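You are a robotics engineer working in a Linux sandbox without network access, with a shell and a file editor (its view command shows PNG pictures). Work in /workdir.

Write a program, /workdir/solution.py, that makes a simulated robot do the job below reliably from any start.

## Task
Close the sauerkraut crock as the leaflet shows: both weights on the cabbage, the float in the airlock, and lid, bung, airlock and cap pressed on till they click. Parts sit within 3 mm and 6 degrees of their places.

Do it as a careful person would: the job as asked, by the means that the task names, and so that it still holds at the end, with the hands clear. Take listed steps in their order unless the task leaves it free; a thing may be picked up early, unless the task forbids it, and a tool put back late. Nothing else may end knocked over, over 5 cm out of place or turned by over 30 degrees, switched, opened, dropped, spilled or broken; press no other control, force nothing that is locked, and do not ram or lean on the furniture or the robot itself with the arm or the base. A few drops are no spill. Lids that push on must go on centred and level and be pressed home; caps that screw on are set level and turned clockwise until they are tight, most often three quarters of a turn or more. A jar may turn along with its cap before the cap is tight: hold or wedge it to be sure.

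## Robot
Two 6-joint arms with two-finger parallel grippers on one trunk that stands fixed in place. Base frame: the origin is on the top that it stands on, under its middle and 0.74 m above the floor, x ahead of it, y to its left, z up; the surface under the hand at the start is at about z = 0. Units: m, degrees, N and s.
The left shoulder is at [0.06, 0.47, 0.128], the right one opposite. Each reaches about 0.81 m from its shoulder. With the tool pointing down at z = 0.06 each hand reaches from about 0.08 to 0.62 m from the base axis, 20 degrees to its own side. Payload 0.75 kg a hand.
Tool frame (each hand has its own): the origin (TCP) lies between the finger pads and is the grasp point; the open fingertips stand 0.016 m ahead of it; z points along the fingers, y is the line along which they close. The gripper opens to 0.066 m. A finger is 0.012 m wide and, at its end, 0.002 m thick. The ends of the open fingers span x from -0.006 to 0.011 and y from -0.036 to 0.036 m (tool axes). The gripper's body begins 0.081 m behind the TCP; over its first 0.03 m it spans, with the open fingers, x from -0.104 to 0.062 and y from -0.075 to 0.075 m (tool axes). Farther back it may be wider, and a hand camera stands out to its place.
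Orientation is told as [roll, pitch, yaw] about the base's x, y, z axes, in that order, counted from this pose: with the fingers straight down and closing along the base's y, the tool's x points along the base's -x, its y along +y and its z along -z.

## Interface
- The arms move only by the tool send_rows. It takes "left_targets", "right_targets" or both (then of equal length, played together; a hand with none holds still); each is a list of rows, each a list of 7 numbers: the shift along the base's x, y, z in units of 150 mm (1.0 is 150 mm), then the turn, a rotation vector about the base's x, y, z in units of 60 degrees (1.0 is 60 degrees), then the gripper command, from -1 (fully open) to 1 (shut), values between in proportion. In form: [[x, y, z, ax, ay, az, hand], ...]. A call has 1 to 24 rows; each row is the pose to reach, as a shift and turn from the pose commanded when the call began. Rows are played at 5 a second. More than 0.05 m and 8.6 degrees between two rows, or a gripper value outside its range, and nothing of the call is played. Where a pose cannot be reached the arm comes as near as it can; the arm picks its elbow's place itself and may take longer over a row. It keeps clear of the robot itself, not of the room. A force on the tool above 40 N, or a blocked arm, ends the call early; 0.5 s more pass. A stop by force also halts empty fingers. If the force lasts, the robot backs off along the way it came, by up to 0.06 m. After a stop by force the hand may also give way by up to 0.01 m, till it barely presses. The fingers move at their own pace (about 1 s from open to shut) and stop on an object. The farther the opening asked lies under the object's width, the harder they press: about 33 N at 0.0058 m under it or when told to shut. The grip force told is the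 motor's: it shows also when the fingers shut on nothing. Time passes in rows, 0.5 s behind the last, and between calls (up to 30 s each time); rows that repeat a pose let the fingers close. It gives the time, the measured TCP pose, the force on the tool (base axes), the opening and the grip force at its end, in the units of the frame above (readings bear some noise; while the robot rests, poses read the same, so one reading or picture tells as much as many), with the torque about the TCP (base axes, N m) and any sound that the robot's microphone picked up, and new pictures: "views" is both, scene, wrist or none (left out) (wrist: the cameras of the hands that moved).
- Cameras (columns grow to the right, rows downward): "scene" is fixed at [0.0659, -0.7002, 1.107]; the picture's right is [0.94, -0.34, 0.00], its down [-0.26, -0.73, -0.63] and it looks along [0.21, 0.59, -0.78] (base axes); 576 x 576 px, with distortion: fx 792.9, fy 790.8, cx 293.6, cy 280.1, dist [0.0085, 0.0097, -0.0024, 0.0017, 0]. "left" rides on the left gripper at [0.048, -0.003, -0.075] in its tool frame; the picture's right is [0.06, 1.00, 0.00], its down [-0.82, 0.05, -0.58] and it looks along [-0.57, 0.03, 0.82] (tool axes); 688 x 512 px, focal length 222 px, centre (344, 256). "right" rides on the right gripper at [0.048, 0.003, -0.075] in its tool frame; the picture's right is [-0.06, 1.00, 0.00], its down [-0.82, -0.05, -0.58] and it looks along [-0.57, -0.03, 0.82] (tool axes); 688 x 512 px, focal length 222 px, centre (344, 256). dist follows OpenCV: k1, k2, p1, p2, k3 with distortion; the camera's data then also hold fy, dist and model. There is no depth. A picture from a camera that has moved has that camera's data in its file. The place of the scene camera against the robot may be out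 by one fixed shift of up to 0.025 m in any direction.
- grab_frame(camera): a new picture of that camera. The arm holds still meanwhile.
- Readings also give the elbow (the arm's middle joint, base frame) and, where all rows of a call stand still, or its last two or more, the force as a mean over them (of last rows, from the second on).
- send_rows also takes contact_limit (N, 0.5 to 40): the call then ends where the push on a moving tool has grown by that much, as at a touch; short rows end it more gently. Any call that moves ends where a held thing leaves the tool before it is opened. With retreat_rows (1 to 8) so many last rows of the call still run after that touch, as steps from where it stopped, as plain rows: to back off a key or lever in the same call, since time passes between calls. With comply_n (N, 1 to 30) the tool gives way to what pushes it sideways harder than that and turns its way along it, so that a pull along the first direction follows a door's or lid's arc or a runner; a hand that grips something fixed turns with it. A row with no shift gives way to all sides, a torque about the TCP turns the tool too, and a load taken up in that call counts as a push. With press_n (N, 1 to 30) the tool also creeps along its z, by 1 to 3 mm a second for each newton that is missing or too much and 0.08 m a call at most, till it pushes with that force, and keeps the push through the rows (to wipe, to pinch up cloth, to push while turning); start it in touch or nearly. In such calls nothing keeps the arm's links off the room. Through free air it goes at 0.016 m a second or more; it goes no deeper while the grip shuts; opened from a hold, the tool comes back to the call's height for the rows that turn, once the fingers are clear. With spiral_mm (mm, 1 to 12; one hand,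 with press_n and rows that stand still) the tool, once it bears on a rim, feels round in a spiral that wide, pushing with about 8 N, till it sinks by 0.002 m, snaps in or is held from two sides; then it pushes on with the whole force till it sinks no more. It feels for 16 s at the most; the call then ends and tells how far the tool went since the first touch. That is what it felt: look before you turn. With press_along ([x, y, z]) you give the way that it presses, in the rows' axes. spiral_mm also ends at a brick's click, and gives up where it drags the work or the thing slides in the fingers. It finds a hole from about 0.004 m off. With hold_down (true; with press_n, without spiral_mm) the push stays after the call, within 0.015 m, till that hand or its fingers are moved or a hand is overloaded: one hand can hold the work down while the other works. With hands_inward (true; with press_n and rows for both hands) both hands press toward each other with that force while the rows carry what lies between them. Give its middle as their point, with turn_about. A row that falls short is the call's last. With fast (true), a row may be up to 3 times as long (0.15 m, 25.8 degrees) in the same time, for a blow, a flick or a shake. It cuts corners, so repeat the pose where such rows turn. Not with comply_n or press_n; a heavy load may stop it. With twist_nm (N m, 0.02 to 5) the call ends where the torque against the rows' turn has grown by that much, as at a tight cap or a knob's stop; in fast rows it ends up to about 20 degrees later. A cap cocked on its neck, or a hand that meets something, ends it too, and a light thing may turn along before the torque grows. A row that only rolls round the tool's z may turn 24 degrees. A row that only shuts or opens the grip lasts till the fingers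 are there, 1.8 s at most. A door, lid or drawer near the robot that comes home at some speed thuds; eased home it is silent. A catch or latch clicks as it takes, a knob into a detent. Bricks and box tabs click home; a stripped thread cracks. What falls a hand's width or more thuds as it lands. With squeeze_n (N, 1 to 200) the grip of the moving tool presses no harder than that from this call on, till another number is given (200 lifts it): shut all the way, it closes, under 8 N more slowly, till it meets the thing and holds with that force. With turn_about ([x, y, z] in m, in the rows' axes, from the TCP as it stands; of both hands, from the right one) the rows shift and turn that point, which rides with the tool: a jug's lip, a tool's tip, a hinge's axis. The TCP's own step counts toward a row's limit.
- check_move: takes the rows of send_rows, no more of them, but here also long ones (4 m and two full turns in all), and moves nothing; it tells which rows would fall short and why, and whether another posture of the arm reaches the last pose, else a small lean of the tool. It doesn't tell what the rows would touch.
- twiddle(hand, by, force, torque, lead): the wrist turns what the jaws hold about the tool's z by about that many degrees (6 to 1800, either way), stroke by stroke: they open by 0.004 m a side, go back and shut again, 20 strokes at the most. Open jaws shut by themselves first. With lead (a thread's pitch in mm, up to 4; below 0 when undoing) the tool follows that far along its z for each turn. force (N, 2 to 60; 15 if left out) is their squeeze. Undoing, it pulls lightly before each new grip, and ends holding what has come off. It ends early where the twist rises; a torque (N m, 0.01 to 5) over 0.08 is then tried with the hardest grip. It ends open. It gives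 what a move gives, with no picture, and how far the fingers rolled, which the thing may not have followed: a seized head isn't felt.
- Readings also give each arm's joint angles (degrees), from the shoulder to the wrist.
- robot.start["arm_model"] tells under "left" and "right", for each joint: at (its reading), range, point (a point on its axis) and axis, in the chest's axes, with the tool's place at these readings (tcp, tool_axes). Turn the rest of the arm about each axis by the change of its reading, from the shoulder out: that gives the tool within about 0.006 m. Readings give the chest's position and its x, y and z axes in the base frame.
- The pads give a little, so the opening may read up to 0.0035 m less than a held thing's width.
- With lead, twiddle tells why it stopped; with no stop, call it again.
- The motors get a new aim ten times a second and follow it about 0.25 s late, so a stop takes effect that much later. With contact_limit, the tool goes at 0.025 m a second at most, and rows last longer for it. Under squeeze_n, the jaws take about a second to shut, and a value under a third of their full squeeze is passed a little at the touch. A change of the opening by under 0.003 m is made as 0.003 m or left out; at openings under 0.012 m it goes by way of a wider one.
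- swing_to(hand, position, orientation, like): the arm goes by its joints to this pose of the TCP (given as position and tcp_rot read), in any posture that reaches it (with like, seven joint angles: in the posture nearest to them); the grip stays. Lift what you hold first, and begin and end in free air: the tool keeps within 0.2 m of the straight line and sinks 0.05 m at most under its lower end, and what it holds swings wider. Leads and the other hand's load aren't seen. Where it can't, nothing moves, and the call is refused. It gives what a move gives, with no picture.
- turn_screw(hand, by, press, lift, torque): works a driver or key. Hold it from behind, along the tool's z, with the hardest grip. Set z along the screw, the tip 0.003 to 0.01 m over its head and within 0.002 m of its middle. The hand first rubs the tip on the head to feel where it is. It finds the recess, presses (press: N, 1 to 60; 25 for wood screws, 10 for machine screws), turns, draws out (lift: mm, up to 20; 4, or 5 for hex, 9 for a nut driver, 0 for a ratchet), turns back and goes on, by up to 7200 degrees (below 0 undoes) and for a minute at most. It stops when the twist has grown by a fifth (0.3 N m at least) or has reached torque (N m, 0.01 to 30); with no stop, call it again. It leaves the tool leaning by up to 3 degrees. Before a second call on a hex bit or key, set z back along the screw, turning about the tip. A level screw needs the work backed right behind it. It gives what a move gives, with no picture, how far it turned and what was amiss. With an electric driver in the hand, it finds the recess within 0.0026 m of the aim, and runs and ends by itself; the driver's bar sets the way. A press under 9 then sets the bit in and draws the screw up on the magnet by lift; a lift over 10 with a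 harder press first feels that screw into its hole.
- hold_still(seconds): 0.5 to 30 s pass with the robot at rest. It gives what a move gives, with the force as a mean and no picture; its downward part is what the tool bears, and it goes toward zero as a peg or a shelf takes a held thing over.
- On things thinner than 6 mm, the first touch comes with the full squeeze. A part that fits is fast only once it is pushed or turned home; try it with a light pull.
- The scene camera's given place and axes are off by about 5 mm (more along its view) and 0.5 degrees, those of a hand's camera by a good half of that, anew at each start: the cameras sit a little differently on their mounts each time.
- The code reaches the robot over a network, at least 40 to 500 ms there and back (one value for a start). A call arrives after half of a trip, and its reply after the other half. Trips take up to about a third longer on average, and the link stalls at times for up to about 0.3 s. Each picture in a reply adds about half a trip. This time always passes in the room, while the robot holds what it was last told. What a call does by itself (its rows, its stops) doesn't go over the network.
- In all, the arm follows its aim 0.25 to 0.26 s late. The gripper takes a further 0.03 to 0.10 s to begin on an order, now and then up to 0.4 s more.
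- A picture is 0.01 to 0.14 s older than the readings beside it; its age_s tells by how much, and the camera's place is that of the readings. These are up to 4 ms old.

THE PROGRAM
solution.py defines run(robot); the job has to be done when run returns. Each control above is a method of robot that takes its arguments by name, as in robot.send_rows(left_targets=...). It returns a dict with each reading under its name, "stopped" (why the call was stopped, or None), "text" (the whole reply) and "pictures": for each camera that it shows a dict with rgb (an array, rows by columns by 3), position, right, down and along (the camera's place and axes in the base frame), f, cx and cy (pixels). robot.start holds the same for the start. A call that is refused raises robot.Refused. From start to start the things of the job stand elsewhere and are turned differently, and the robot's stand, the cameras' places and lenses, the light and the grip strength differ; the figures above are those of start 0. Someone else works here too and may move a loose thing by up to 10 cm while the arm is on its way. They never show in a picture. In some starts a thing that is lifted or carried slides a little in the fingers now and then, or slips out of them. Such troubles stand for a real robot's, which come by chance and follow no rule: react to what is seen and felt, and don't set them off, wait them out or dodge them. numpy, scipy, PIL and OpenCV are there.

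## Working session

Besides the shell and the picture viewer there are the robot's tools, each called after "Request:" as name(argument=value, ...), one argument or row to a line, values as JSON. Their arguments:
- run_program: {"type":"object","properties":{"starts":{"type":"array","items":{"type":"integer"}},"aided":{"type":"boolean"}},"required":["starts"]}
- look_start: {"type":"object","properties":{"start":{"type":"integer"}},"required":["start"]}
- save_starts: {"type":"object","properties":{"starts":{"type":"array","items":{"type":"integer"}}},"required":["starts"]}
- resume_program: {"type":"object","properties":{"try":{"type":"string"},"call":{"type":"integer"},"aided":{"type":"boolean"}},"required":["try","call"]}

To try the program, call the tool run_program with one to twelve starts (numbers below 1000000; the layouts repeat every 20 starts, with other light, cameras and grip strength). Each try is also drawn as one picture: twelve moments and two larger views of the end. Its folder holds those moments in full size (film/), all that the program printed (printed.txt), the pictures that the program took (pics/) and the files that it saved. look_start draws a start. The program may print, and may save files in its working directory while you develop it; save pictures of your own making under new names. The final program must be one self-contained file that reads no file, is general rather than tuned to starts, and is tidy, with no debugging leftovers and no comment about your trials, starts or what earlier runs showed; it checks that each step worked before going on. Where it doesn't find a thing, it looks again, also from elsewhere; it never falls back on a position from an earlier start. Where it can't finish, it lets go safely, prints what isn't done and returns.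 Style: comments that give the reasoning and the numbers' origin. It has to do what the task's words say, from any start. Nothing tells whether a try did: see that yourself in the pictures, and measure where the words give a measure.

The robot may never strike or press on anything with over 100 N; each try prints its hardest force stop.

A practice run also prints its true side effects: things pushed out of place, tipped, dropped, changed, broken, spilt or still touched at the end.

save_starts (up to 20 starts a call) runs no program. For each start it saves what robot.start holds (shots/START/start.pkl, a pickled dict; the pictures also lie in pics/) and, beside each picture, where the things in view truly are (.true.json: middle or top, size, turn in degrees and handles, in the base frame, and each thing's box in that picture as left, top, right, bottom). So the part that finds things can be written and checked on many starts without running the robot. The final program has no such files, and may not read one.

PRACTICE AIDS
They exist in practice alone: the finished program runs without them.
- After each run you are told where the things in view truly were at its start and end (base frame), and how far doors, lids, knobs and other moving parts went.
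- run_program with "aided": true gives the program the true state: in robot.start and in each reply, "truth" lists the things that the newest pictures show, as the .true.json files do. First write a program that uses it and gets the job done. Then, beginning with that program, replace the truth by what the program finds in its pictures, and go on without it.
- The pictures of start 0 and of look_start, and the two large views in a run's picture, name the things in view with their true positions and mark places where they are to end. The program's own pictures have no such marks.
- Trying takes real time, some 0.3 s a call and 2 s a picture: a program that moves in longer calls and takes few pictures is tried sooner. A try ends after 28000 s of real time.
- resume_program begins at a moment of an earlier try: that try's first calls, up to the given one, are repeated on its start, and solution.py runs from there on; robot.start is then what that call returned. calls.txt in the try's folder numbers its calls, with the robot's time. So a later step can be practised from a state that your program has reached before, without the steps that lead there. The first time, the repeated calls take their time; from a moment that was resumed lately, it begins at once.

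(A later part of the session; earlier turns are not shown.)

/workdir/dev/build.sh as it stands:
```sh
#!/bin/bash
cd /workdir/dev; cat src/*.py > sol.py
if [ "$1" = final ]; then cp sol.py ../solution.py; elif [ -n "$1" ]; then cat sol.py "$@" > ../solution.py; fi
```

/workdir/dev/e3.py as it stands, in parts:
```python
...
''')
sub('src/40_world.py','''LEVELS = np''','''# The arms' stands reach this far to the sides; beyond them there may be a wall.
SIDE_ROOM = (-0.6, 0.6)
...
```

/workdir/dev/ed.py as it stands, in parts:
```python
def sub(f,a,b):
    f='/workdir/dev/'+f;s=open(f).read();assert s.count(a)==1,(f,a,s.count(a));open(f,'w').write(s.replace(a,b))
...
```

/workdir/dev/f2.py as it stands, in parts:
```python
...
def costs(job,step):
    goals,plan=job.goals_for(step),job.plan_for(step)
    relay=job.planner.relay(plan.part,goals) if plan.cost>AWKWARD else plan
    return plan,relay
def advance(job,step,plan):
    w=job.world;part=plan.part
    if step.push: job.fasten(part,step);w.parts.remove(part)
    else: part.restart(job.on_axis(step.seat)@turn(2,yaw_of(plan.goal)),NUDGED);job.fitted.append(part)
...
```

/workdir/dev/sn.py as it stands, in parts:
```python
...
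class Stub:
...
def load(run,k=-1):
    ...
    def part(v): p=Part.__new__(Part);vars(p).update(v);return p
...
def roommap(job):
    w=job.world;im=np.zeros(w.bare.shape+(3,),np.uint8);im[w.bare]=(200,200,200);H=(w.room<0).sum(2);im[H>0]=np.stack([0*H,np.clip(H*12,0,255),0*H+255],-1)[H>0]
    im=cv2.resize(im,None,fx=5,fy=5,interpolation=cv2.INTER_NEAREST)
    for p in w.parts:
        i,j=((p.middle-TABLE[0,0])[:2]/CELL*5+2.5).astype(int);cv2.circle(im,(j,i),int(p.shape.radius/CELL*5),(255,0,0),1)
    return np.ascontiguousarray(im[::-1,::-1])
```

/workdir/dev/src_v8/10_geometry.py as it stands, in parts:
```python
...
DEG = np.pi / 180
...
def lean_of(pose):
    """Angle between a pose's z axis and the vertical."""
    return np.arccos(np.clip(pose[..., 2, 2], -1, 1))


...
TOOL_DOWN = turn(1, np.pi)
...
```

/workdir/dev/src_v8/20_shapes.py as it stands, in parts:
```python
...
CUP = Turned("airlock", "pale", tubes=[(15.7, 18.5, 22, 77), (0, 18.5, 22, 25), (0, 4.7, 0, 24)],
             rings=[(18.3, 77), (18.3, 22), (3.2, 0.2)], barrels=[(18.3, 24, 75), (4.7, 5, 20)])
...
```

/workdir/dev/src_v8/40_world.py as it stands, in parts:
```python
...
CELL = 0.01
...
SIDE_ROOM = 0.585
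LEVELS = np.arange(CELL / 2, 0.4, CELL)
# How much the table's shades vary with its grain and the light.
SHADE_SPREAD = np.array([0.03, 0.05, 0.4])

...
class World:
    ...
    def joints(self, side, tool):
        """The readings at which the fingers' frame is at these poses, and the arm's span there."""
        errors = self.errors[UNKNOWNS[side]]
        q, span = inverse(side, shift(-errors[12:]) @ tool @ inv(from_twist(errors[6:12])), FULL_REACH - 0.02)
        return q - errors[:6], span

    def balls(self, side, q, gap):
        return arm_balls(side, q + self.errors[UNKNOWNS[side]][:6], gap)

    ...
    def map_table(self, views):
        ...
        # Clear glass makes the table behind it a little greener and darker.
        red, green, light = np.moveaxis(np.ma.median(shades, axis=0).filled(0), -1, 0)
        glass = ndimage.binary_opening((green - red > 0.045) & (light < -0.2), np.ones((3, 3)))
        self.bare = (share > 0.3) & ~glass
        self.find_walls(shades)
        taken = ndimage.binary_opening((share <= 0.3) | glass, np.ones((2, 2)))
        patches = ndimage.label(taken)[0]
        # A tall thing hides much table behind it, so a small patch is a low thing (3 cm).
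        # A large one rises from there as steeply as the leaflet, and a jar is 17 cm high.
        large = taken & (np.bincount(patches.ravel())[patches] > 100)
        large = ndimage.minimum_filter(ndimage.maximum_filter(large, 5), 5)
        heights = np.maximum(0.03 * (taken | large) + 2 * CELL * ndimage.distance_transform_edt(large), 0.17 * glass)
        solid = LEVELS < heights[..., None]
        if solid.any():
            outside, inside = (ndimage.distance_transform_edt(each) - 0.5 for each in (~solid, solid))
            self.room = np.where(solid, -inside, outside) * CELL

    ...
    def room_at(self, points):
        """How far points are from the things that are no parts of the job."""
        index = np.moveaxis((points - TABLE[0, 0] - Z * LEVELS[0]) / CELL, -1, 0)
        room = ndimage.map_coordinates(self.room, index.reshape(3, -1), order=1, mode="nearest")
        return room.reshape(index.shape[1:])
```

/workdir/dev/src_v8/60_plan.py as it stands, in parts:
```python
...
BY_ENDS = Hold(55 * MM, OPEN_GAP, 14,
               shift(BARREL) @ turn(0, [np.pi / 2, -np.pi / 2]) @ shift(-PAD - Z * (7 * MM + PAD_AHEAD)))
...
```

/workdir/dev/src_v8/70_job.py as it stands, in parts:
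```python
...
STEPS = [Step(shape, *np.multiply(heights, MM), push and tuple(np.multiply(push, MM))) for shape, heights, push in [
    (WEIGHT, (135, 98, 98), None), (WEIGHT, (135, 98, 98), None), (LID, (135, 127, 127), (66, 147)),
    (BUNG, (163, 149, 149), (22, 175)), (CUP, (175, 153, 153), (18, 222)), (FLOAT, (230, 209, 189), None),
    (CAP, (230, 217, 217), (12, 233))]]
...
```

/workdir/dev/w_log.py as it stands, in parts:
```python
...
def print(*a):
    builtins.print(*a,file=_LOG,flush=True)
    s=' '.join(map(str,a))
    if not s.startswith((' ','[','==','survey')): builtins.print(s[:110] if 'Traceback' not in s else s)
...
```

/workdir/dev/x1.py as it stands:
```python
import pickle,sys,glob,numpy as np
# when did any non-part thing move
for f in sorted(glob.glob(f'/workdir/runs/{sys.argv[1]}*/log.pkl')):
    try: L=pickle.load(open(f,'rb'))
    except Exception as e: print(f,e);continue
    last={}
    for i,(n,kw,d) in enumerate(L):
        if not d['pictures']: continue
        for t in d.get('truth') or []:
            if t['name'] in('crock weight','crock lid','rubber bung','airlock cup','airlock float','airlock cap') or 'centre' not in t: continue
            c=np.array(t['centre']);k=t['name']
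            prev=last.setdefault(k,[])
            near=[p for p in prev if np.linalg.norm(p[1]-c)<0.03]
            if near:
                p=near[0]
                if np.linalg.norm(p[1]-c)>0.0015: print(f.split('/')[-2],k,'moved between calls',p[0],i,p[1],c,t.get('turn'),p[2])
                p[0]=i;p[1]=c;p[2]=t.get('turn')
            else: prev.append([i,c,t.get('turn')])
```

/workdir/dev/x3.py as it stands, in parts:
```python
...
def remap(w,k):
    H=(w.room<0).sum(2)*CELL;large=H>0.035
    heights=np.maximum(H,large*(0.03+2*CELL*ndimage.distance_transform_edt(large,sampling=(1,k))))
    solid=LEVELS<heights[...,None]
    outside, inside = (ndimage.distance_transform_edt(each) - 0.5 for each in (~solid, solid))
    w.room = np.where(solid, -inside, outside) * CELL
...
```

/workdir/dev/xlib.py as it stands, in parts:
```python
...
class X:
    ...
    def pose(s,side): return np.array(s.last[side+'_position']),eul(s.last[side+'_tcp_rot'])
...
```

```bash
cd /workdir/runs; cat 032_start406/printed.txt; awk '/== insert weight/{n++} n>=1' 032_start406/detail.txt | head -32 | cut -c1-330
```

```text
Setback: the weight doesn't go all the way in
The crock is closed.
END MB 198 cpu 39 t 691.8 calls 334
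== insert weight at 97.9 q [-79.  37.  56.  -2.  66.  -0.] lean 20
[52] t153 look l gap 13.6 | crock err[ 0.3  2.7 -0.6] tilt 0.2/0 sup 0.89 | held weight err[ 1.1  2.6 -2.6] tilt 0.4/1 sup 0.85 slid [ 0.   0.  -0.2]mm [ 0.1  0.1 -0. ]deg
   lower 0.6 from [-2.   5.9 32. ] via [-2.   1.2 25.5] [-0.9 -0.1 23.3] [-0.4  0.1 16. ] [-0.9  2.9  0.1] [0.6 0.8 3.5] [ 0.7 -1.3  4.5] [ 0.4 -0.6  0.6] ang [-0.1 -0.8 -0.1] F[  2.8 -14.1   1.4]
[60] t165 look l gap 13.6 | crock err[ 0.3  2.7 -0.6] tilt 0.2/0 sup 0.89 | held weight err[ 0.2  2.5 -1.7] tilt 0.7/1 sup 0.91 slid [ 0.1 -0.  -0.1]mm [ 0.1  0.  -0. ]deg
   lower 3.3 from [ 0.4 -0.2 19.5] via [ 0.2 -0.4 12. ] [-1.5 -0.5  4. ] [-1.  -0.6  2.2] [-0.8  2.1  1.9] [ 0.8 -0.3  3. ] [ 0.9 -1.   3.3] ang [-0.1 -0.8  0. ] F[ 2.2 -9.5 -0.4]
Setback: the weight doesn't go all the way in
[69] t179 look l gap 13.6 | held weight err[ 0.7  2.3 -1.5] tilt 0.9/2 sup 0.85 slid [-0.1  0.   0.1]mm [0.  0.1 0. ]deg
== insert weight at 97.9 q [-79.  37.  55.  -2.  66.  -0.] lean 20
[71] t182 look l gap 13.6 | crock err[ 0.3  2.6 -0.6] tilt 0.2/0 sup 0.91 | held weight err[ 0.3  2.7 -1.8] tilt 0.4/2 sup 0.89 slid [ 0.   0.  -0.1]mm [ 0.   0.1 -0.1]deg
   lower -0.4 from [-0.8 10.3 28. ] via [ 0.5  1.5 22.6] [ 0.1 -1.2 16.1] [0.8 0.1 3.9] [ 0.8  0.2 -0.4] ang [0.6 0.4 0.1] F[ 1.2 -6.6  2. ]
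[76] t189 look l gap 13.6 | crock err[ 0.3  2.7 -0.7] tilt 0.2/0 sup 0.91 | held weight err[ 0.7  2.9 -2.6] tilt 0.7/2 sup 0.89 slid [-0. -0. -0.]mm [ 0.   0.1 -0.1]deg
   lower 0.5 from [ 0.6  0.4 18.1] via [ 0.  -1.2 17.3] [-0.2  0.4 10.8] [-0.2  0.4  5.7] [-0.3  0.7  0.5] ang [ 0.5  0.6 -0.1] F[  3.4 -16.2   1.8]
   lower 0.2 from [ 1.6  1.1 25.4] via [-2.3 -0.7 22.5] [-1.9 -0.3 14. ] [-0.7 -0.4  7.1] [ 0.3 -0.2  3.7] [0.2 0.3 0.2] ang [ 0.6 -0.2 -0.1] F[  3.3 -15.4  -0.1]
[89] t210 look l gap 66.1 | weight err[ 1.3  2.3 -1. ] tilt 0.1/0 sup 0.89
   sits weight True [ 0.2  0.3 -0.2]mm [ -0.1  -0.  100.4]deg
== take weight left  4.6 lean 20 at [395. 298.   8.] to [ 197. -112.   98.]
[93] t222 look l gap 27.0 | weight err[-4.3  4.4 -0.8] tilt 0.2/0 sup 1.0
[95] t224 look l gap 27.0 | weight err[-4.3  4.5 -0.8] tilt 0.2/0 sup 0.95
   lower -0.3 from [-2.1 -1.5 30.9] via [-0.6  1.6 22.9] [-0.  -0.3 15.1] [-0.5  0.2  6.5] [0.1 0.1 1.8] [ 0.4 -0.5 -0.3] ang [-0.2  0.4 -0.1] F[ 0.6 -0.5  3.9]
[104] t238 look l gap 13.6 | held weight err[-5.1  5.3 -0.7] tilt 0.9/0 sup 0.91 slid [ 0.1  0.  -0.2]mm [ 0.  -0.1  0.1]deg
== insert weight at 97.9 q [-73.  39.  51.  -5.  69.   6.] lean 19
[107] t248 look l gap 13.6 | crock err[ 0.2  2.6 -0.6] tilt 0.2/0 sup 0.92 | held weight err[ 0.   3.7 -1.2] tilt 0.4/1 sup 0.79 slid [ 0.  -0.1 -0.1]mm [ 0.  -0.2 -0. ]deg
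   lower -2.6 from [-3.  11.5 28.8] via [-1.7  3.7 21.9] [-0.5  0.6 13.4] [ 0.8 -0.2  4.6] [ 0.6  0.7 -2.6] ang [ 0.  -0.1 -0. ] F[ 1.9 -5.8  1.4]
[112] t256 look l gap 13.6 | crock err[ 0.3  2.6 -0.6] tilt 0.2/0 sup 0.95 | held weight err[-0.6  3.4 -1.5] tilt 0.2/1 sup 0.84 slid [-0.  -0.1  0.2]mm [ 0.  -0.1 -0.1]deg
   lower -2.0 from [ 0.4  0.5 16.2] via [-0.3  0.5 14.6] [-1.  -0.   9.7] [ 0.5 -0.7  7.1] [ 0.1 -0.2 -2. ] ang [ 0.2 -0.2 -0.2] F[  6.2 -16.7   1.1]
   lower 0.3 from [-2.  -0.5 23. ] via [-0.5 -0.4 20.8] [-0.   0.6 11. ] [0.  0.4 3.7] [0.2 0.  2.1] [ 0.3 -0.5  2.2] [ 0.2 -0.5  0.3] ang [ 0.3 -0.6  0. ] F[  5.1 -13.7   2.1]
[126] t279 look l gap 65.8 | weight err[ 0.   4.2 -0.9] tilt 0.2/0 sup 0.93
   sits weight True [-0.1 -0.2 -0. ]mm [ -0.2  -0.1 -79.5]deg
== take lid right  0.7 lean 20 at [505. -93.  19.] to [ 197. -112.  127.]
[131] t294 look r gap 66.1 | lid err[0.6 6.7 1.2] tilt 0.4/0 sup 0.97
[133] t297 look r gap 66.1 | lid err[0.6 6.7 1.2] tilt 0.4/0 sup 0.94
   lower 0.6 from [-0.4 -0.1 30.2] via [-1.3 -1.  19.9] [-0.   0.3 12.1] [0.6 0.9 4.5] [-0.6 -0.2  0.6] ang [-0.2  0.2  0.1] F[2.1 0.3 2.1]
```

```bash
cd /workdir/dev; python x1.py 030; python x1.py 031; python x1.py 029; cat > x4.py <<'E'
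from x3 import *
for K in (0,3,4,5,8):
    k=3;job=load(f'S{k:02d}');w=job.world;w.walls=pickle.load(open('/workdir/tmp/walls.pkl','rb'))[k];w.solve=lambda:None
    if K: remap(w,K)
    if K==8: cv2.imwrite('/workdir/tmp/rm.png',roommap(job))
    for step in STEPS[:5]:
        plan,relay=costs(job,step)
        if step.shape is CUP:
            t=relay.part.pose@relay.grasp;q=w.joints(relay.arm.side,t)[0];c,r=w.balls(relay.arm.side,q,relay.hold.opening);room=w.room_at(c)-r;i=room.argmin()
            print(K,round(relay.cost,1),relay.arm.side,relay.hold is BY_ENDS,np.round(relay.part.middle*1e3),'lean',round(lean_of(t@TOOL_DOWN)/DEG),i,np.round(c[i]*1e3),r[i],round(room[i]*1e3))
        advance(job,step,plan)
E
python x4.py
```

```text
0 7.7 left False [610.  40.  18.] lean 37 20 [581. 123.  91.] 0.021 11
3 13.9 right True [610.  40.  18.] lean 60 29 [515. -29.  68.] 0.021 40
4 13.9 right True [610.  40.  18.] lean 60 29 [515. -29.  68.] 0.021 40
5 13.9 right True [610.  40.  18.] lean 60 29 [515. -29.  68.] 0.021 40
8 13.9 right True [610.  40.  18.] lean 60 29 [515. -29.  68.] 0.021 40
```

```bash
cd /workdir/runs; grep -l ENDS */detail.txt; grep -h -A12 ENDS $(grep -l ENDS */detail.txt | tail -3) | cut -c1-220 | head -60; ls -d *start*3 | tr '\n' ' '
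```

```text
026_start331/detail.txt
026_start351/detail.txt
028_start369/detail.txt
028_start371/detail.txt
030_start389/detail.txt
031_start395/detail.txt
032_start409/detail.txt
032_start411/detail.txt
== take airlock left ENDS 8.5 lean 20 at [220.  66.  18.] to [284. 383.  18.]
[229] t461 look l gap 65.6 | airlock err[-0.5  1.4  0.4] tilt 89.8/90 sup 0.85
[231] t463 look l gap 65.6 | airlock err[-0.4  1.5  0.4] tilt 89.7/90 sup 0.86
   lower -0.9 from [ 0.3 -0.7 30.9] via [-0.5 -0.5 22.1] [-1.1  0.1 13. ] [0.3 0.1 4.4] [ 0.1 -0.2  1.2] [-0.1  0.5 -0.9] ang [ 0.2 -0.3  0. ] F[-0.1 -0.3  2.8]
[240] t475 look l gap 54.4 | held airlock err[-0.8  1.3 -0.1] tilt 89.7/90 sup 0.94 slid [-0.1 -0.  -0. ]mm [-0.   0.1  0. ]deg
== aside airlock
[243] t484 look l gap 54.4 | held airlock err[3.  0.  0.4] tilt 90.2/90 sup 0.87 slid [1.1 1.4 0.1]mm [ 0.  -0.1  0.1]deg
   lower 0.4 from [-0.  2. 30.] via [-0.1  1.6 21.7] [-1.1  0.3 11.4] [ 0.7 -0.2  4.2] [-0.1 -0.   1.2] [-0.1 -0.4  0.4] ang [-0.3  0.1  0.1] F[ 2.1 -0.9  9. ]
[252] t498 look l gap 65.3 | airlock err[ 3.3  0.5 -0.5] tilt 89.8/90 sup 0.9
== take airlock left  2.3 lean 45 at [319. 367.  18.] to [319.  44. 153.]
[256] t508 look l gap 54.4 | airlock err[ 3.1  0.5 -0.5] tilt 89.8/90 sup 0.87
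[258] t510 look l gap 54.4 | airlock err[ 3.1  0.5 -0.5] tilt 89.9/90 sup 0.91
   lower 0.8 from [-0.5  0.1 29. ] via [ 0.5 -0.  19.9] [-0.3  0.3 11. ] [0.3 0.2 3.4] [0.2 0.4 0.8] ang [0. 0. 0.] F[ 1.2 -0.9  2.4]
--
== take airlock right ENDS 11.4 lean 50 at [543.  -3.  18.] to [ 214. -413.   18.]
[207] t399 look r gap 66.0 | airlock err[-1.2  1.7 -0.8] tilt 90.0/90 sup 0.69
[209] t401 look r gap 66.0 | airlock err[-1.2  1.7 -0.8] tilt 90.0/90 sup 0.82
   lower -6.0 from [ 0.7  0.2 28.9] via [ 0.2 -0.3 20.6] [-0.  -0.5 11.2] [-0.  -0.4  3.7] [-2.2 -0.6 -4.9] [-0.1  1.4 -1.7] [ 0.1  1.3 -2.4] [-0.4 -0.5 -6. ] ang [-0.7  0.3 -0. ] F[5.5 3.8 1.3]
[220] t416 look r gap 54.5 | held airlock err[-1.6  2.3 -0.1] tilt 89.6/90 sup 0.84 slid [0.  0.1 0. ]mm [ 0. -0. -0.]deg
== aside airlock
[223] t424 look r gap 54.5 | held airlock err[ 1.5 -0.3 -0.1] tilt 89.9/90 sup 0.76 slid [ 0.4 -0.1  0. ]mm [-0.  0. -0.]deg
   lower 0.3 from [ 0.5 -2.3 29.4] via [ 0.7 -1.3 23.6] [-0.6 -0.7 14.8] [0.5 0.3 5.9] [-0.3  0.3  1. ] [-0.5  0.4  0.3] ang [-0.2  0.1  0. ] F[ 1.5 -0.9  2.9]
[232] t437 look r gap 65.5 | airlock err[ 0.4  0.3 -0.5] tilt 89.9/90 sup 0.8
== take airlock right  2.5 lean 45 at [ 249. -400.   18.] to [340.  58. 153.]
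[236] t446 look r gap 54.5 | airlock err[ 0.2  0.3 -0.5] tilt 90.1/90 sup 0.88
[238] t448 look r gap 54.5 | airlock err[ 0.2  0.3 -0.4] tilt 90.2/90 sup 0.81
   lower -1.9 from [ 0.1  0.3 30.7] via [ 0.3  0.6 21.8] [ 0.7  0.5 13.3] [-0.9 -0.1  5.1] [-0.9 -0.4  1.1] [-1.2 -0.6 -0.7] [-0.6  0.2 -1.9] ang [-0.2 -0.1 -0. ] F[0.7 1.  1. ]
--
== take airlock right ENDS 13.3 lean 50 at [ 677. -159.   18.] to [ 214. -343.   18.]
[197] t362 look r gap 66.0 | airlock err[-3.1 -0.2 -1.2] tilt 90.3/90 sup 0.71
   glide miss [-6.3 -3.7 -3.9]mm [-0.2  0.5  0. ]deg F[-9.2 -8.3  1.1]
[199] t364 look r gap 66.0 | airlock err[-2.9 -0.2 -1.1] tilt 90.2/90 sup 0.93
   lower -1.0 from [-7.1 -3.4 25.9] via [-2.2 -0.4 20.5] [ 0.6 -0.6 11.7] [ 0.6 -0.5  4.2] [ 0.7 -0.1  1.9] [ 0.6  0.2 -1. ] ang [ 0.3  0.6 -0.2] F[-12.2  -9.    0.9]
   glide miss [-8.9 -7.5 -3.3]mm [ 0.1  0.1 -0.4]deg F[13.1  9.5 -1.8]
[208] t376 look r gap 54.3 | held airlock err[-3.2  0.6  0.9] tilt 89.8/90 sup 0.89 slid [-0.1  0.1 -0. ]mm [-0.  -0.1  0. ]deg
== aside airlock
[212] t391 look r gap 54.3 | held airlock err[-0.8 -1.   2. ] tilt 90.6/91 sup 0.96 slid [ 0.1 -0.1  0. ]mm [ 0.  0. -0.]deg
   lower 1.2 from [ 0.2 -1.  30.6] via [-0.9 -0.4 21.5] [ 0.   0.1 12.7] [-0.3  0.5 10.3] [-0.4  0.5  3.6] [-1.   0.2  1.9] [-0.8  0.3  1.7] [-0.6 -0.   1.2] ang [-0.5 -0.   0.1] F[-4.6 -3.3 23.4]
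[223] t406 look r gap 65.3 | airlock err[-0.4 -0.7 -0.5] tilt 89.9/90 sup 0.86
== take airlock right  2.4 lean 45 at [ 249. -329.   19.] to [309. -19. 153.]
[227] t416 look r gap 54.3 | airlock err[ 0.  -1.  -0.4] tilt 90.1/90 sup 0.8
003_start13 019_start3 024_start233 025_start303 026_start333 027_start333 028_start373 029_start363 029_start393 030_start383 031_start403 032_start413 
```

View /workdir/tmp/rm.png

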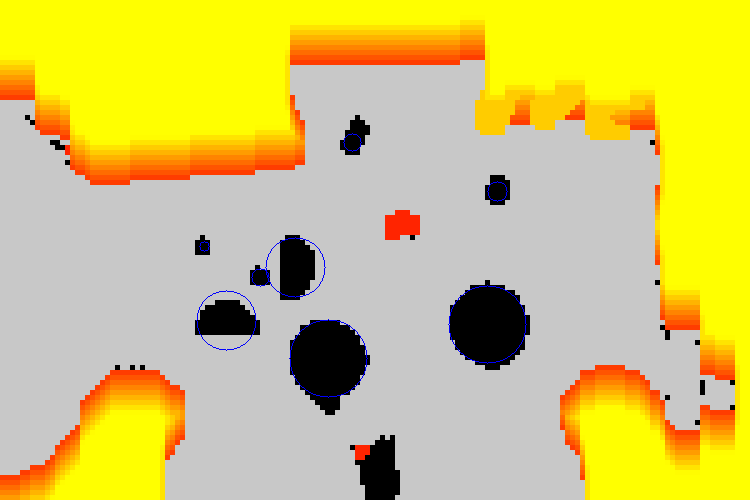

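```bash
cd /workdir/dev; cat > /workdir/tmp/e.py <<'E'
from ed import *
sub('src/40_world.py','''        # A large one rises from there as steeply as the leaflet, and a jar is 17 cm high.
''','''        # A large one is shaped like the leaflet: it rises 2 in 1 from the front, and its sides are nearly upright.
''')
sub('src/40_world.py','''        heights = np.maximum(0.03 * (taken | large) + 2 * CELL * ndimage.distance_transform_edt(large), 0.17 * glass)
''','''        heights = 0.03 * (taken | large) + ndimage.distance_transform_edt(large, sampling=(2 * CELL, 14 * CELL))
        heights = np.maximum(heights, JAR_HEIGHT * glass)
''')
sub('src/40_world.py','''LEVELS = np.arange(CELL / 2, 0.4, CELL)
''','''LEVELS = np.arange(CELL / 2, 0.4, CELL)
JAR_HEIGHT = 0.17  # of the tallest glass on the table
''')
E
PYTHONPATH=. python /workdir/tmp/e.py; ./build.sh w_log.py; awk 'length>120' sol.py; python unused.py; cat src/20_shapes.py
```

```text
['numpy', 'run']
edges {'eye'}


# ---------------------------------------------------------------------------
# The parts.  All sizes are in mm, measured by fitting these models to
# hand-camera pictures.  A part's frame has z up as it sits on the crock, with
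# the origin under its axis.
# ---------------------------------------------------------------------------
def arc(radius, height, start=0.0, end=2 * np.pi):
    """Points along a level circle, and the step from each to the next."""
    count = int((end - start) / (2 * np.pi) * (24 + 900 * radius))
    step = (end - start) / count
    angle = start + (np.arange(count) + 0.5) * step
    points = np.c_[radius * np.cos(angle), radius * np.sin(angle), np.full(count, height)]
    return points, np.cross(Z, points) * step


def segment(start, end):
    """Points about 3 mm apart along a line, and the step from each to the next."""
    start, end = np.asarray(start, float), np.asarray(end, float)
    count = 2 + int(norm(end - start) / (3 * MM))
    step = (end - start) / count
    return start + (np.arange(count)[:, None] + 0.5) * step, np.tile(step, (count, 1))


def joined(curves):
    return tuple(np.vstack(each) for each in zip(*curves))


def box_distance(*beyond):
    """Signed distance to a box, from how far a point lies beyond it along each axis."""
    outside = np.sqrt(sum(np.maximum(each, 0) ** 2 for each in beyond))
    return outside + np.minimum(np.maximum.reduce(beyond), 0)


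class Turned:
    """A round part, made of tubes (inner radius, outer radius, bottom, top).

    rings are its circular edges (radius, height), barrels the walls whose
    outline shows (radius, bottom, top)."""
    round = True

    def __init__(self, name, colour, tubes, rings, barrels):
        self.name, self.colour = name, colour
        self.tubes = np.array(tubes, float) * MM
        self.rings = [arc(radius * MM, height * MM) for radius, height in rings]
        self.barrels = np.array(barrels, float) * MM
        self.pieces = [np.vstack([arc(outer, low)[0], arc(outer, high)[0]]) for _, outer, low, high in self.tubes]
        self.radius, self.height = self.tubes[:, 1].max(), self.tubes[:, 3].max()
        self.middle = Z * self.height / 2

    def edges(self, eye):
        curves = list(self.rings)
        for radius, low, high in self.barrels:
            spread = np.arccos(min(1.0, radius / max(norm(eye[:2]), MM)))
            for angle in np.arctan2(eye[1], eye[0]) + np.array([-spread, spread]):
                foot = radius * np.array([np.cos(angle), np.sin(angle), 0])
                curves.append(segment(foot + Z * low, foot + Z * high))
        return joined(curves)

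    def distance(self, points):
        r, z = np.hypot(points[..., 0], points[..., 1]), points[..., 2]
        return np.minimum.reduce([
            box_distance(np.maximum(r - outer, inner - r) if inner else r - outer, np.maximum(z - high, low - z))
            for inner, outer, low, high in self.tubes])

    def topped(self, other, height):
        """This shape with another one fast on its axis, at this height."""
        both = copy.copy(self)
        both.tubes = np.vstack([self.tubes, other.tubes + [0, 0, height, height]])
        both.barrels = np.vstack([self.barrels, other.barrels + [0, height, height]])
        both.rings = self.rings + [(points + Z * height, steps) for points, steps in other.rings]
        both.pieces = self.pieces + [piece + Z * height for piece in other.pieces]
        both.height = height + other.height
        both.middle = Z * both.height / 2
        return both


class HalfDisc:
    """A weight: half a disc on the +y side of its frame, with a bar along x to hold it by."""
    name, colour, round = "weight", "clay", False
    radius, flat, thickness, taper, height = 61.8 * MM, 1.5 * MM, 15 * MM, 1.2 * MM, 31 * MM
    bar_length, bar_width, bar_y = 46 * MM, 12 * MM, 26.3 * MM
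    middle = np.array([0, bar_y, thickness / 2])

    def __init__(self):
        curves = []
        for inset, height in ((self.taper, 0), (0, self.thickness)):
            radius, flat = self.radius - inset, self.flat + inset
            cut = np.arcsin(flat / radius)
            curves += [arc(radius, height, cut, np.pi - cut), segment([-radius, flat, height], [radius, flat, height])]
        self.points, self.steps = joined(curves)
        bar = itertools.product(np.array([-0.5, 0.5]) * self.bar_length,
                                np.array([-0.5, 0.5]) * self.bar_width + self.bar_y, (self.thickness, self.height))
        self.pieces = [self.points, np.array(list(bar))]

    def edges(self, eye):
        """The disc's outline only: soft shadows blur the bar's edges and those between two faces."""
        outwards = np.cross(self.steps, Z) / norm(self.steps, axis=1, keepdims=True) - Z * self.taper / self.thickness
        wall_shows = ((eye - self.points) * outwards).sum(1) > 0
        face_shows = (eye[2] > self.points[:, 2]) == (self.points[:, 2] > 0)
        return self.points[wall_shows != face_shows], self.steps[wall_shows != face_shows]

    def distance(self, points):
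        x, y, z = np.moveaxis(points, -1, 0)
        inset = self.taper * np.clip(1 - z / self.thickness, 0, 1)
        disc = box_distance(np.hypot(x, y) - self.radius + inset, self.flat + inset - y,
                            np.maximum(z - self.thickness, -z))
        bar = box_distance(abs(x) - self.bar_length / 2, abs(y - self.bar_y) - self.bar_width / 2,
                           np.maximum(z - self.height, -z))
        return np.minimum(disc, bar)


class Fingers:
    """The straight edges of the open fingers, in the tool frame."""
    round = False
    LINES = [(-0.0027, 0.0003, 0.012), (-0.02, 0.0051, -0.035),
             (0.0098, 0.0022, 0.012), (0.0153, 0.0143, -0.015),
             (-0.001, 0.0, FINGER_TIP), (0.0085, 0.0, FINGER_TIP)]

    def __init__(self, gap):
        self.curves = joined([segment(*ends) for finger in on_fingers(self.LINES, gap)
                              for ends in finger.reshape(-1, 2, 3)])

    def edges(self, eye):
        return self.curves


RIM, CABBAGE = 135 * MM, 98 * MM
CROCK = Turned("crock", "green", tubes=[(64, 78, 124.6, 135), (64, 74, 8, 130), (0, 74, 8, 98), (0, 71, 0, 20)],
               rings=[(78, 135.1), (63.9, 135.1), (78, 124.6), (64, 98), (74.1, 112.8), (74.1, 108.2), (74.1, 8)],
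               barrels=[(74.1, 25, 100)])
WEIGHT = HalfDisc()
LID = Turned("lid", "wood", tubes=[(14, 78, 8, 20), (14, 23, 10, 36), (14, 63, 0, 18)],
             rings=[(78, 20.1), (78, 8), (23, 36), (14, 36.1), (23, 20.1)], barrels=[(23, 22, 35)])
BUNG = Turned("bung", "black", tubes=[(6, 18, 14, 26), (6, 12.5, 0, 24)],
              rings=[(17.5, 25.8), (17.9, 14.2), (6, 26), (12.2, 0.3)], barrels=[(17.9, 15, 25)])
CUP = Turned("airlock", "pale", tubes=[(15.7, 18.5, 22, 77), (0, 18.5, 22, 25), (0, 4.7, 0, 24)],
             rings=[(18.3, 77), (18.3, 22), (3.2, 0.2)], barrels=[(18.3, 24, 75), (4.7, 5, 20)])
BARREL = Z * CUP.tubes[0, 2:].mean()  # the middle of the airlock's wide part
FLOAT = Turned("float", "amber", tubes=[(0, 11.3, 0, 35.8)],
               rings=[(10.6, 35.8), (11.2, 0.3)], barrels=[(11.3, 2, 34)])
CAP = Turned("cap", "red", tubes=[(0, 21.8, 0, 15.8)],
             rings=[(21.6, 15.1), (21.6, 0.4)], barrels=[(21.6, 2, 14)])


def resting(shape, tipped):
    """The part on the table, its middle over the origin, tipped about y by this angle."""
    pose = turn(1, tipped) @ shift(-shape.middle)
    return raised(pose, -carry(pose, np.vstack(shape.pieces))[:, 2].min())


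# How each part can lie.  The first way is the usual one; the others follow a fall.
# On its side the bung may rest on its flange alone, or tip onto the end of its cone.
UPRIGHT, LYING, UPSIDE_DOWN = 0.0, np.pi / 2, np.pi
RESTS = {shape: [resting(shape, angle) for angle in angles] for shape, angles in {
    CROCK: [UPRIGHT], WEIGHT: [UPRIGHT], LID: [UPRIGHT], BUNG: [UPRIGHT, UPSIDE_DOWN, LYING, 68 * DEG],
    CUP: [LYING, UPSIDE_DOWN], FLOAT: [UPRIGHT, UPSIDE_DOWN, LYING], CAP: [UPRIGHT, UPSIDE_DOWN, LYING]}.items()}
# These have the same outline either way up; only trying them on tells which end is open.
ALIKE_AT_BOTH_ENDS = (FLOAT, CAP)


def lies(pose):
    return abs(pose[2, 2]) < 0.7


def upturned(pose):
    return pose[2, 2] < -0.7


def end_for_end(pose, pivot):
    """The pose turned over about a point of the part."""
    return pose @ shift(pivot) @ turn(0, np.pi) @ shift(-pivot)


def yaw_of(pose):
    """The way that a lying part's axis points, or else its x axis."""
    return np.arctan2(*pose[1::-1, 2 if lies(pose) else 0])


def levelled(shape, pose, rests):
    """The nearest of these ways of resting, slid and turned on its floor to where the pose is."""
    middle = carry(pose, shape.middle)
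    rest = min(rests, key=lambda rest: abs(lean_of(rest) - lean_of(pose))
               + 10 * abs(carry(rest, shape.middle)[2] - middle[2]))
    return (shift(middle * [1, 1, 0]) @ turn(2, yaw_of(pose) - yaw_of(rest))
            @ shift(carry(rest, shape.middle) * [-1, -1, 0]) @ rest)
```

```bash
cd /workdir/dev; cat src/30_vision.py
```

```text
# ---------------------------------------------------------------------------
# Seeing.  Colour proposes a part; its model's edges, fitted to the picture,
# tell whether it is one and where it is, to a fraction of a pixel.
# ---------------------------------------------------------------------------
# Colours as ranges of log(R/G), log(G/B) and log brightness, each less the
# table's, which takes out the camera's colour cast and exposure.
COLOURS = {"table": ((-0.045, 0.055), (-0.075, 0.08), (-0.75, 0.45)),
           "green": ((-0.25, -0.055), (0.0, 0.5), (-0.7, 1)),
           "wood": ((0.055, 0.17), (0.07, 0.45), (-0.6, 1)),
           "clay": ((0.17, 0.46), (-0.05, 0.42), (-1.6, 0.3)),
           "amber": ((0.05, 0.5), (0.5, 4), (-1.5, 1)),
           "red": ((0.42, 3), (-0.5, 0.45), (-2, 0.5)),
           "black": ((-0.3, 0.1), (-0.5, 0.1), (-4, -0.62)),
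           "pale": ((-0.4, -0.04), (-0.6, -0.07), (-0.45, 1.5))}
# The outline of a finger and its carriage, as (x, outwards from the pad, z).
FINGER_HULL = [(-0.002, 0, 0.0165), (0.0098, 0, 0.0165), (0.0155, 0.0145, -0.015), (-0.029, 0.007, -0.06),
               (0.031, 0.006, -0.057), (0.031, 0.027, -0.055), (-0.025, 0.007, -0.082), (-0.025, 0.03, -0.082),
               (0.02, 0.007, -0.074), (0.02, 0.03, -0.074)]

# pose is the best guess; unbiased is what the picture alone says, as sure as its
# information matrix; support is the share of the edge points in sight (seen) that fit.
Fit = namedtuple("Fit", "pose unbiased information support seen")


class View:
    """One picture of a hand camera.  pose is the camera's, by the latest calibration."""

    def __init__(self, side, picture, gap):
        self.side, self.gap = side, gap
        self.rgb = np.ascontiguousarray(picture["rgb"])
        self.focal = picture["f"]
        self.centre = np.array([picture["cx"], picture["cy"]]) - 0.5
        self.size = np.array(self.rgb.shape[1::-1])
        self.pose = axes_pose(np.array([picture[key] for key in ("right", "down", "along")]).T, picture["position"])
        self.read_tool = self.pose @ inv(CAMERA_MOUNT[side])
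        self.q = inverse(side, self.read_tool)[0]
        self.tool = self.read_tool
        self.tint = np.zeros(3, np.float32)
        self.masked = np.zeros(self.rgb.shape[:2], bool)
        self.carried = []  # (shape, pose) of what the hands hold

    def mask_robot(self, centres, radii):
        """Leave out this hand's fingers, and the balls that fill the other arm."""
        mask = self.silhouette(on_fingers(FINGER_HULL, self.gap), self.tool).astype(np.uint8)
        mask[-50:] = 1  # the rail that the fingers run on
        for pixel, depth, radius in zip(*self.project(centres), radii):
            if depth > 1.5 * radius and norm(pixel - self.centre) < 600:
                cv2.circle(mask, pixel.astype(int), int(1.3 * self.focal * radius / depth), 1, -1)
        self.masked = cv2.dilate(mask, np.ones((7, 7))) > 0

    def project(self, points, pose=np.eye(4)):
        """Pixels and depths of points given in the frame at this pose."""
        local = carry(inv(self.pose) @ pose, points)
        return local[..., :2] / np.maximum(local[..., 2:], 2 * MM) * self.focal + self.centre, local[..., 2]

    def rays(self, pixels):
        flat = (np.asarray(pixels, float) - self.centre) / self.focal
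        return np.concatenate([flat, np.ones(flat.shape[:-1] + (1,))], -1) @ self.pose[:3, :3].T

    def on_level(self, pixels, height):
        """Where the rays through these pixels meet a level plane (far off, if they don't)."""
        rays = self.rays(pixels)
        return self.pose[:3, 3] + rays * ((height - self.pose[2, 3]) / np.minimum(rays[..., 2:], -0.02))

    def sample(self, layer, pixels, outside):
        """Values of a picture-sized array at these pixels."""
        index = np.rint(pixels).astype(int)
        inside = ((index >= 3) & (index < self.size - 3)).all(-1)
        index = np.clip(index, 0, self.size - 1)
        values = layer[index[..., 1], index[..., 0]]
        values[~inside] = outside
        return values

    def shades(self):
        """The picture in the terms of COLOURS, and where its green is at the ceiling."""
        smooth = cv2.GaussianBlur(self.rgb.astype(np.float32), (0, 0), 1.0)
        red, green, blue = np.moveaxis(np.log(smooth + 4), -1, 0)
        return np.dstack([red - green, green - blue, (red + green + blue) / 3]), smooth[..., 1] > 247

    def coloured(self, colour):
        low, high = np.array(COLOURS[colour]).T + self.tint
        shades, glare = self.shades()
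        if colour in ("wood", "amber"):
            # Strong light cuts off their red wherever they outshine the table, and in glare their green too.
            low = low - 0.3 * np.dstack([glare | (shades[..., 2] > self.tint[2]), glare, 0 * glare])
        return ((shades >= low) & (shades <= high)).all(-1) & ~self.masked

    def silhouette(self, pieces, pose):
        mask = np.zeros(self.rgb.shape[:2], np.uint8)
        for piece in pieces:
            pixels, depth = self.project(piece, pose)
            if (depth > 0).sum() > 2:
                corners = np.rint(np.clip(pixels[depth > 0], -4000, 4000) * 8).astype(np.int32)
                cv2.fillConvexPoly(mask, cv2.convexHull(corners), 1, shift=3)
        return mask > 0

    def hidden(self, points, things):
        """Which of these points lie behind one of the things, given as (shape, pose)."""
        rays = self.pose[:3, 3] - points
        length = norm(rays, axis=1, keepdims=True)
        steps = np.r_[np.arange(0.7, 10, 1.0), np.arange(10, 330, 3.0)] * MM
        samples = points[:, None] + (rays / length)[:, None] * np.minimum(steps, length)[..., None]
        hidden = np.zeros(len(points), bool)
        for shape, pose in things:
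            local = carry(inv(pose), samples)
            near = (abs(local - shape.middle) < max(shape.radius, shape.height / 2) + 2 * MM).all(-1)
            hidden[np.nonzero(near)[0][shape.distance(local[near]) < -0.35 * MM]] = True
        return hidden

    def visible_edges(self, shape, pose, others):
        """Model points in sight, their pixels and their steps along the edge in pixels."""
        points, steps = shape.edges(carry(inv(pose), self.pose[:3, 3]))
        pixels, depth = self.project(points, pose)
        # The camera is between the fingers, so they never hide what is held between them.
        aside = abs(carry(inv(self.tool) @ pose, points)[:, 1] - FINGER_MIDDLE[1])
        held = (aside < self.gap / 2 + 2 * MM) & (depth < 0.14)
        framed = (depth > 0.02) & (abs(pixels - self.centre) < self.centre - 3).all(1)
        keep = framed & (held | ~self.sample(self.masked, pixels, True))
        if others is not None:
            keep[keep] = ~self.hidden(carry(pose, points[keep]), [(shape, pose), *others])
        along = self.project(points + steps * 0.01, pose)[0] - pixels
        return points[keep], pixels[keep], along[keep] * 100

    def in_sight(self, shape, pose, others):
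        """The length of a thing's edges that shows, in pixels."""
        return norm(self.visible_edges(shape, pose, others)[2], axis=1).sum()

    def profiles(self, pixels, tangents, reach):
        """Offsets across each edge, half a pixel apart, and the colour contrast at each."""
        normals = tangents[:, ::-1] * [-1, 1]
        offsets = np.arange(-reach - 3, reach + 3.1, 0.5)
        total = 0
        for along in (-1, 0, 1):
            at = (pixels + along * tangents)[:, None] + offsets[:, None] * normals[:, None]
            total = total + cv2.remap(self.rgb, at.astype(np.float32), None, cv2.INTER_LINEAR,
                                      borderMode=cv2.BORDER_REPLICATE).astype(np.float32)
        return offsets, norm(ndimage.gaussian_filter1d(total / 3, 1.2, axis=1, order=1), axis=2) * 2

    def nearest_edges(self, pixels, tangents, reach):
        """Offset to the best edge across each model point, and whether it stands out of the grain."""
        offsets, contrast = self.profiles(pixels, tangents, reach)
        middle = contrast[:, 1:-1]
        peak = (middle >= contrast[:, 2:]) & (middle > contrast[:, :-2]) & (abs(offsets[1:-1]) <= reach)
        merit = np.minimum(middle, 25) * peak * np.exp(-0.5 * (offsets[1:-1] / (0.6 * reach)) ** 2)
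        best, rows = merit.argmax(1) + 1, np.arange(len(pixels))
        before, top, after = (contrast[rows, best + k] for k in (-1, 0, 1))
        vertex = 0.25 * (before - after) / np.minimum(before - 2 * top + after, -1e-6)
        return offsets[best] + np.clip(vertex, -0.5, 0.5), (top > 5) & peak[rows, best - 1]

    def best_slide(self, pixels, tangents, reach):
        """The shift of the whole model that lays it on the most contrast, as offsets across its edges."""
        offsets, contrast = self.profiles(pixels, tangents, reach)
        contrast = ndimage.gaussian_filter1d(np.minimum(contrast, 15), 1.5, axis=1)
        grid = np.arange(-reach, reach + 0.1, 1.0)
        slides = np.stack(np.meshgrid(grid, grid), -1).reshape(-1, 2)
        slides = slides[norm(slides, axis=1) <= reach]
        across = slides @ (tangents[:, ::-1] * [-1, 1]).T
        merit = contrast[np.arange(len(pixels)), np.rint((across - offsets[0]) * 2).astype(int)].mean(1)
        return across[(merit * (1 - 0.15 * (norm(slides, axis=1) / reach) ** 2)).argmax()]


def belief(pose, frame, shifts, turns):
    """Information matrix, in the part's frame, for these spreads along the axes of another frame."""
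    local = inv(frame) @ pose
    change = np.kron(np.eye(2), local[:3, :3])
    change[:3, 3:] = np.cross(local[:3, 3], local[:3, :3].T).T
    return change.T @ np.diag(1 / np.r_[np.ones(3) * shifts, np.ones(3) * turns] ** 2) @ change


VAGUE = belief(np.eye(4), np.eye(4), 0.02, 10 * DEG)


def fit(view, shape, guess, prior, others=(), slide=0):
    """The pose near the guess at which the shape's edges lie on the picture's; None if out of sight.

    slide is how many pixels the guess may be off.  others are the things that may hide the shape."""
    pose = guess
    for reach in ([slide] if slide else []) + [5, 3.5, 2.5, 2]:
        points, pixels, steps = view.visible_edges(shape, pose, others)
        if len(points) < 12:
            return None
        spacing = norm(steps, axis=1) + 1e-9
        tangents = steps / spacing[:, None]
        if slide:
            offsets, found = view.best_slide(pixels, tangents, int(reach)), np.ones(len(points), bool)
            slide, reach = 0, 1000
        else:
            offsets, found = view.nearest_edges(pixels, tangents, reach)
        normals = tangents[:, ::-1] * [-1, 1]
        targets = pixels + offsets[:, None] * normals
        # An edge is placed to about 0.4 px; points under 3 px apart share that error.
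        share = np.minimum(spacing / 3, 1)
        for _ in range(3):
            pixels, depth = view.project(points, pose)
            misses = ((pixels - targets) * normals).sum(1)
            pull = np.c_[normals * view.focal, -(normals * (pixels - view.centre)).sum(1)] / depth[:, None]
            pull = pull @ view.pose[:3, :3].T @ pose[:3, :3]
            rows = np.c_[pull, np.cross(points, pull) * [1, 1, not shape.round]]
            weights = found * share / 0.4**2 / (1 + (misses / (reach / 4)) ** 2)
            information = rows.T @ (rows * weights[:, None])
            gradient = rows.T @ (weights * misses)
            unbiased = pose @ from_twist(-np.linalg.solve(information + VAGUE, gradient))
            pose = pose @ from_twist(-np.linalg.solve(information + prior,
                                                      gradient + prior @ to_twist(inv(guess) @ pose)))
    return Fit(pose, unbiased, information, np.average(found & (abs(misses) < 1), weights=share), share.sum())


def painted(view, shape, pose):
    """Where a part's own colour should show.  For the crock that is the cabbage seen through its mouth."""
    if shape is CROCK:
        mouth, cabbage = (view.silhouette([arc(64 * MM, height)[0]], pose) for height in (RIM, CABBAGE))
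        return mouth & cabbage & ~view.masked
    return view.silhouette(shape.pieces, pose) & ~view.masked


def centred(view, shape, pose, pixel, height):
    """The pose slid sideways until the middle of what shows of it, at about this height, is at the pixel."""
    moments = cv2.moments(painted(view, shape, pose).astype(np.uint8))
    if not moments["m00"]:
        return pose
    middle = np.array([moments["m10"], moments["m01"]]) / moments["m00"]
    return shift((view.on_level(pixel, height) - view.on_level(middle, height)) * [1, 1, 0]) @ pose


def stem_evidence(view, pose):
    """Pale points less other points where the airlock's stem would stick out, if it lay at this pose."""
    pixels = view.project(np.outer(np.arange(4, 19) * MM, Z), pose)[0]
    covered = cv2.dilate(view.silhouette(CUP.pieces[:1], pose).astype(np.uint8), np.ones((5, 5))) > 0
    free = ~view.sample(covered | view.masked, pixels, True)
    return (2 * view.sample(view.coloured(CUP.colour), pixels, False) - 1)[free].sum()


def overlap(first, second):
    return np.count_nonzero(first & second) / max(np.count_nonzero(first | second), 1)


def on_table(points):
    """Within the arms' reach and ahead of the robot."""
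    return (points[..., 0] > -0.02) & (points[..., 0] < 0.85) & (abs(points[..., 1]) < 0.66)


def detect(view, shape, rests, others, slack):
    """The parts of this shape that the picture shows, as (merit, Fit), the best first.

    slack is how far the camera may be from its calibrated pose, as (shift, turn)."""
    mask = view.coloured(shape.colour)
    if shape is CROCK:
        mask |= view.coloured(WEIGHT.colour)  # the weights may cover the cabbage
    mask = cv2.morphologyEx(mask.astype(np.uint8), cv2.MORPH_CLOSE, np.ones((3, 3)))
    _, labels, stats, centroids = cv2.connectedComponentsWithStats(mask)
    finds = []
    for label in np.flatnonzero(stats[1:, cv2.CC_STAT_AREA] > 50) + 1:
        blob = ndimage.binary_fill_holes(labels == label) if shape in (LID, CUP, BUNG) else labels == label
        tries = []
        for rest in rests:
            height = (RIM + CABBAGE) / 2 if shape is CROCK else carry(rest, shape.middle)[2]
            place = view.on_level(centroids[label], height) * [1, 1, 0]
            if not on_table(place) or norm(place - view.pose[:3, 3]) > 0.62:
                continue
            if not 0.3 < blob.sum() / max(painted(view, shape, shift(place) @ rest).sum(), 1) < 2:
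                continue
            yaws = [0] if shape.round and abs(rest[2, 2]) > 0.99 else np.arange(0, 360, 12) * DEG
            poses = [centred(view, shape, pose, centroids[label], height)
                     for pose in shift(place) @ turn(2, yaws) @ rest]
            merits = np.array([overlap(blob, painted(view, shape, pose)) for pose in poses])
            # The best turn and its opposite: an outline hardly tells them apart.
            tries += [poses[(merits.argmax() + k) % len(yaws)] for k in {0, len(yaws) // 2}
                      if merits.max() > 0.4]
        results = []
        for guess in tries:
            prior = belief(guess, shift(carry(guess, shape.middle)), (0.03, 0.03, slack[0]), (slack[1], slack[1], 0.3))
            result = fit(view, shape, guess, prior, others, slide=4 + 0.2 * np.sqrt(blob.sum()))
            if result and result.seen > 12:
                match = overlap(blob, painted(view, shape, result.pose))
                if match > 0.62 and result.support > 0.5:
                    results.append((match + result.support, result))
        if results:
            finds.append(max(results, key=lambda each: each[0]))
    return sorted(finds, key=lambda each: -each[0])
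```

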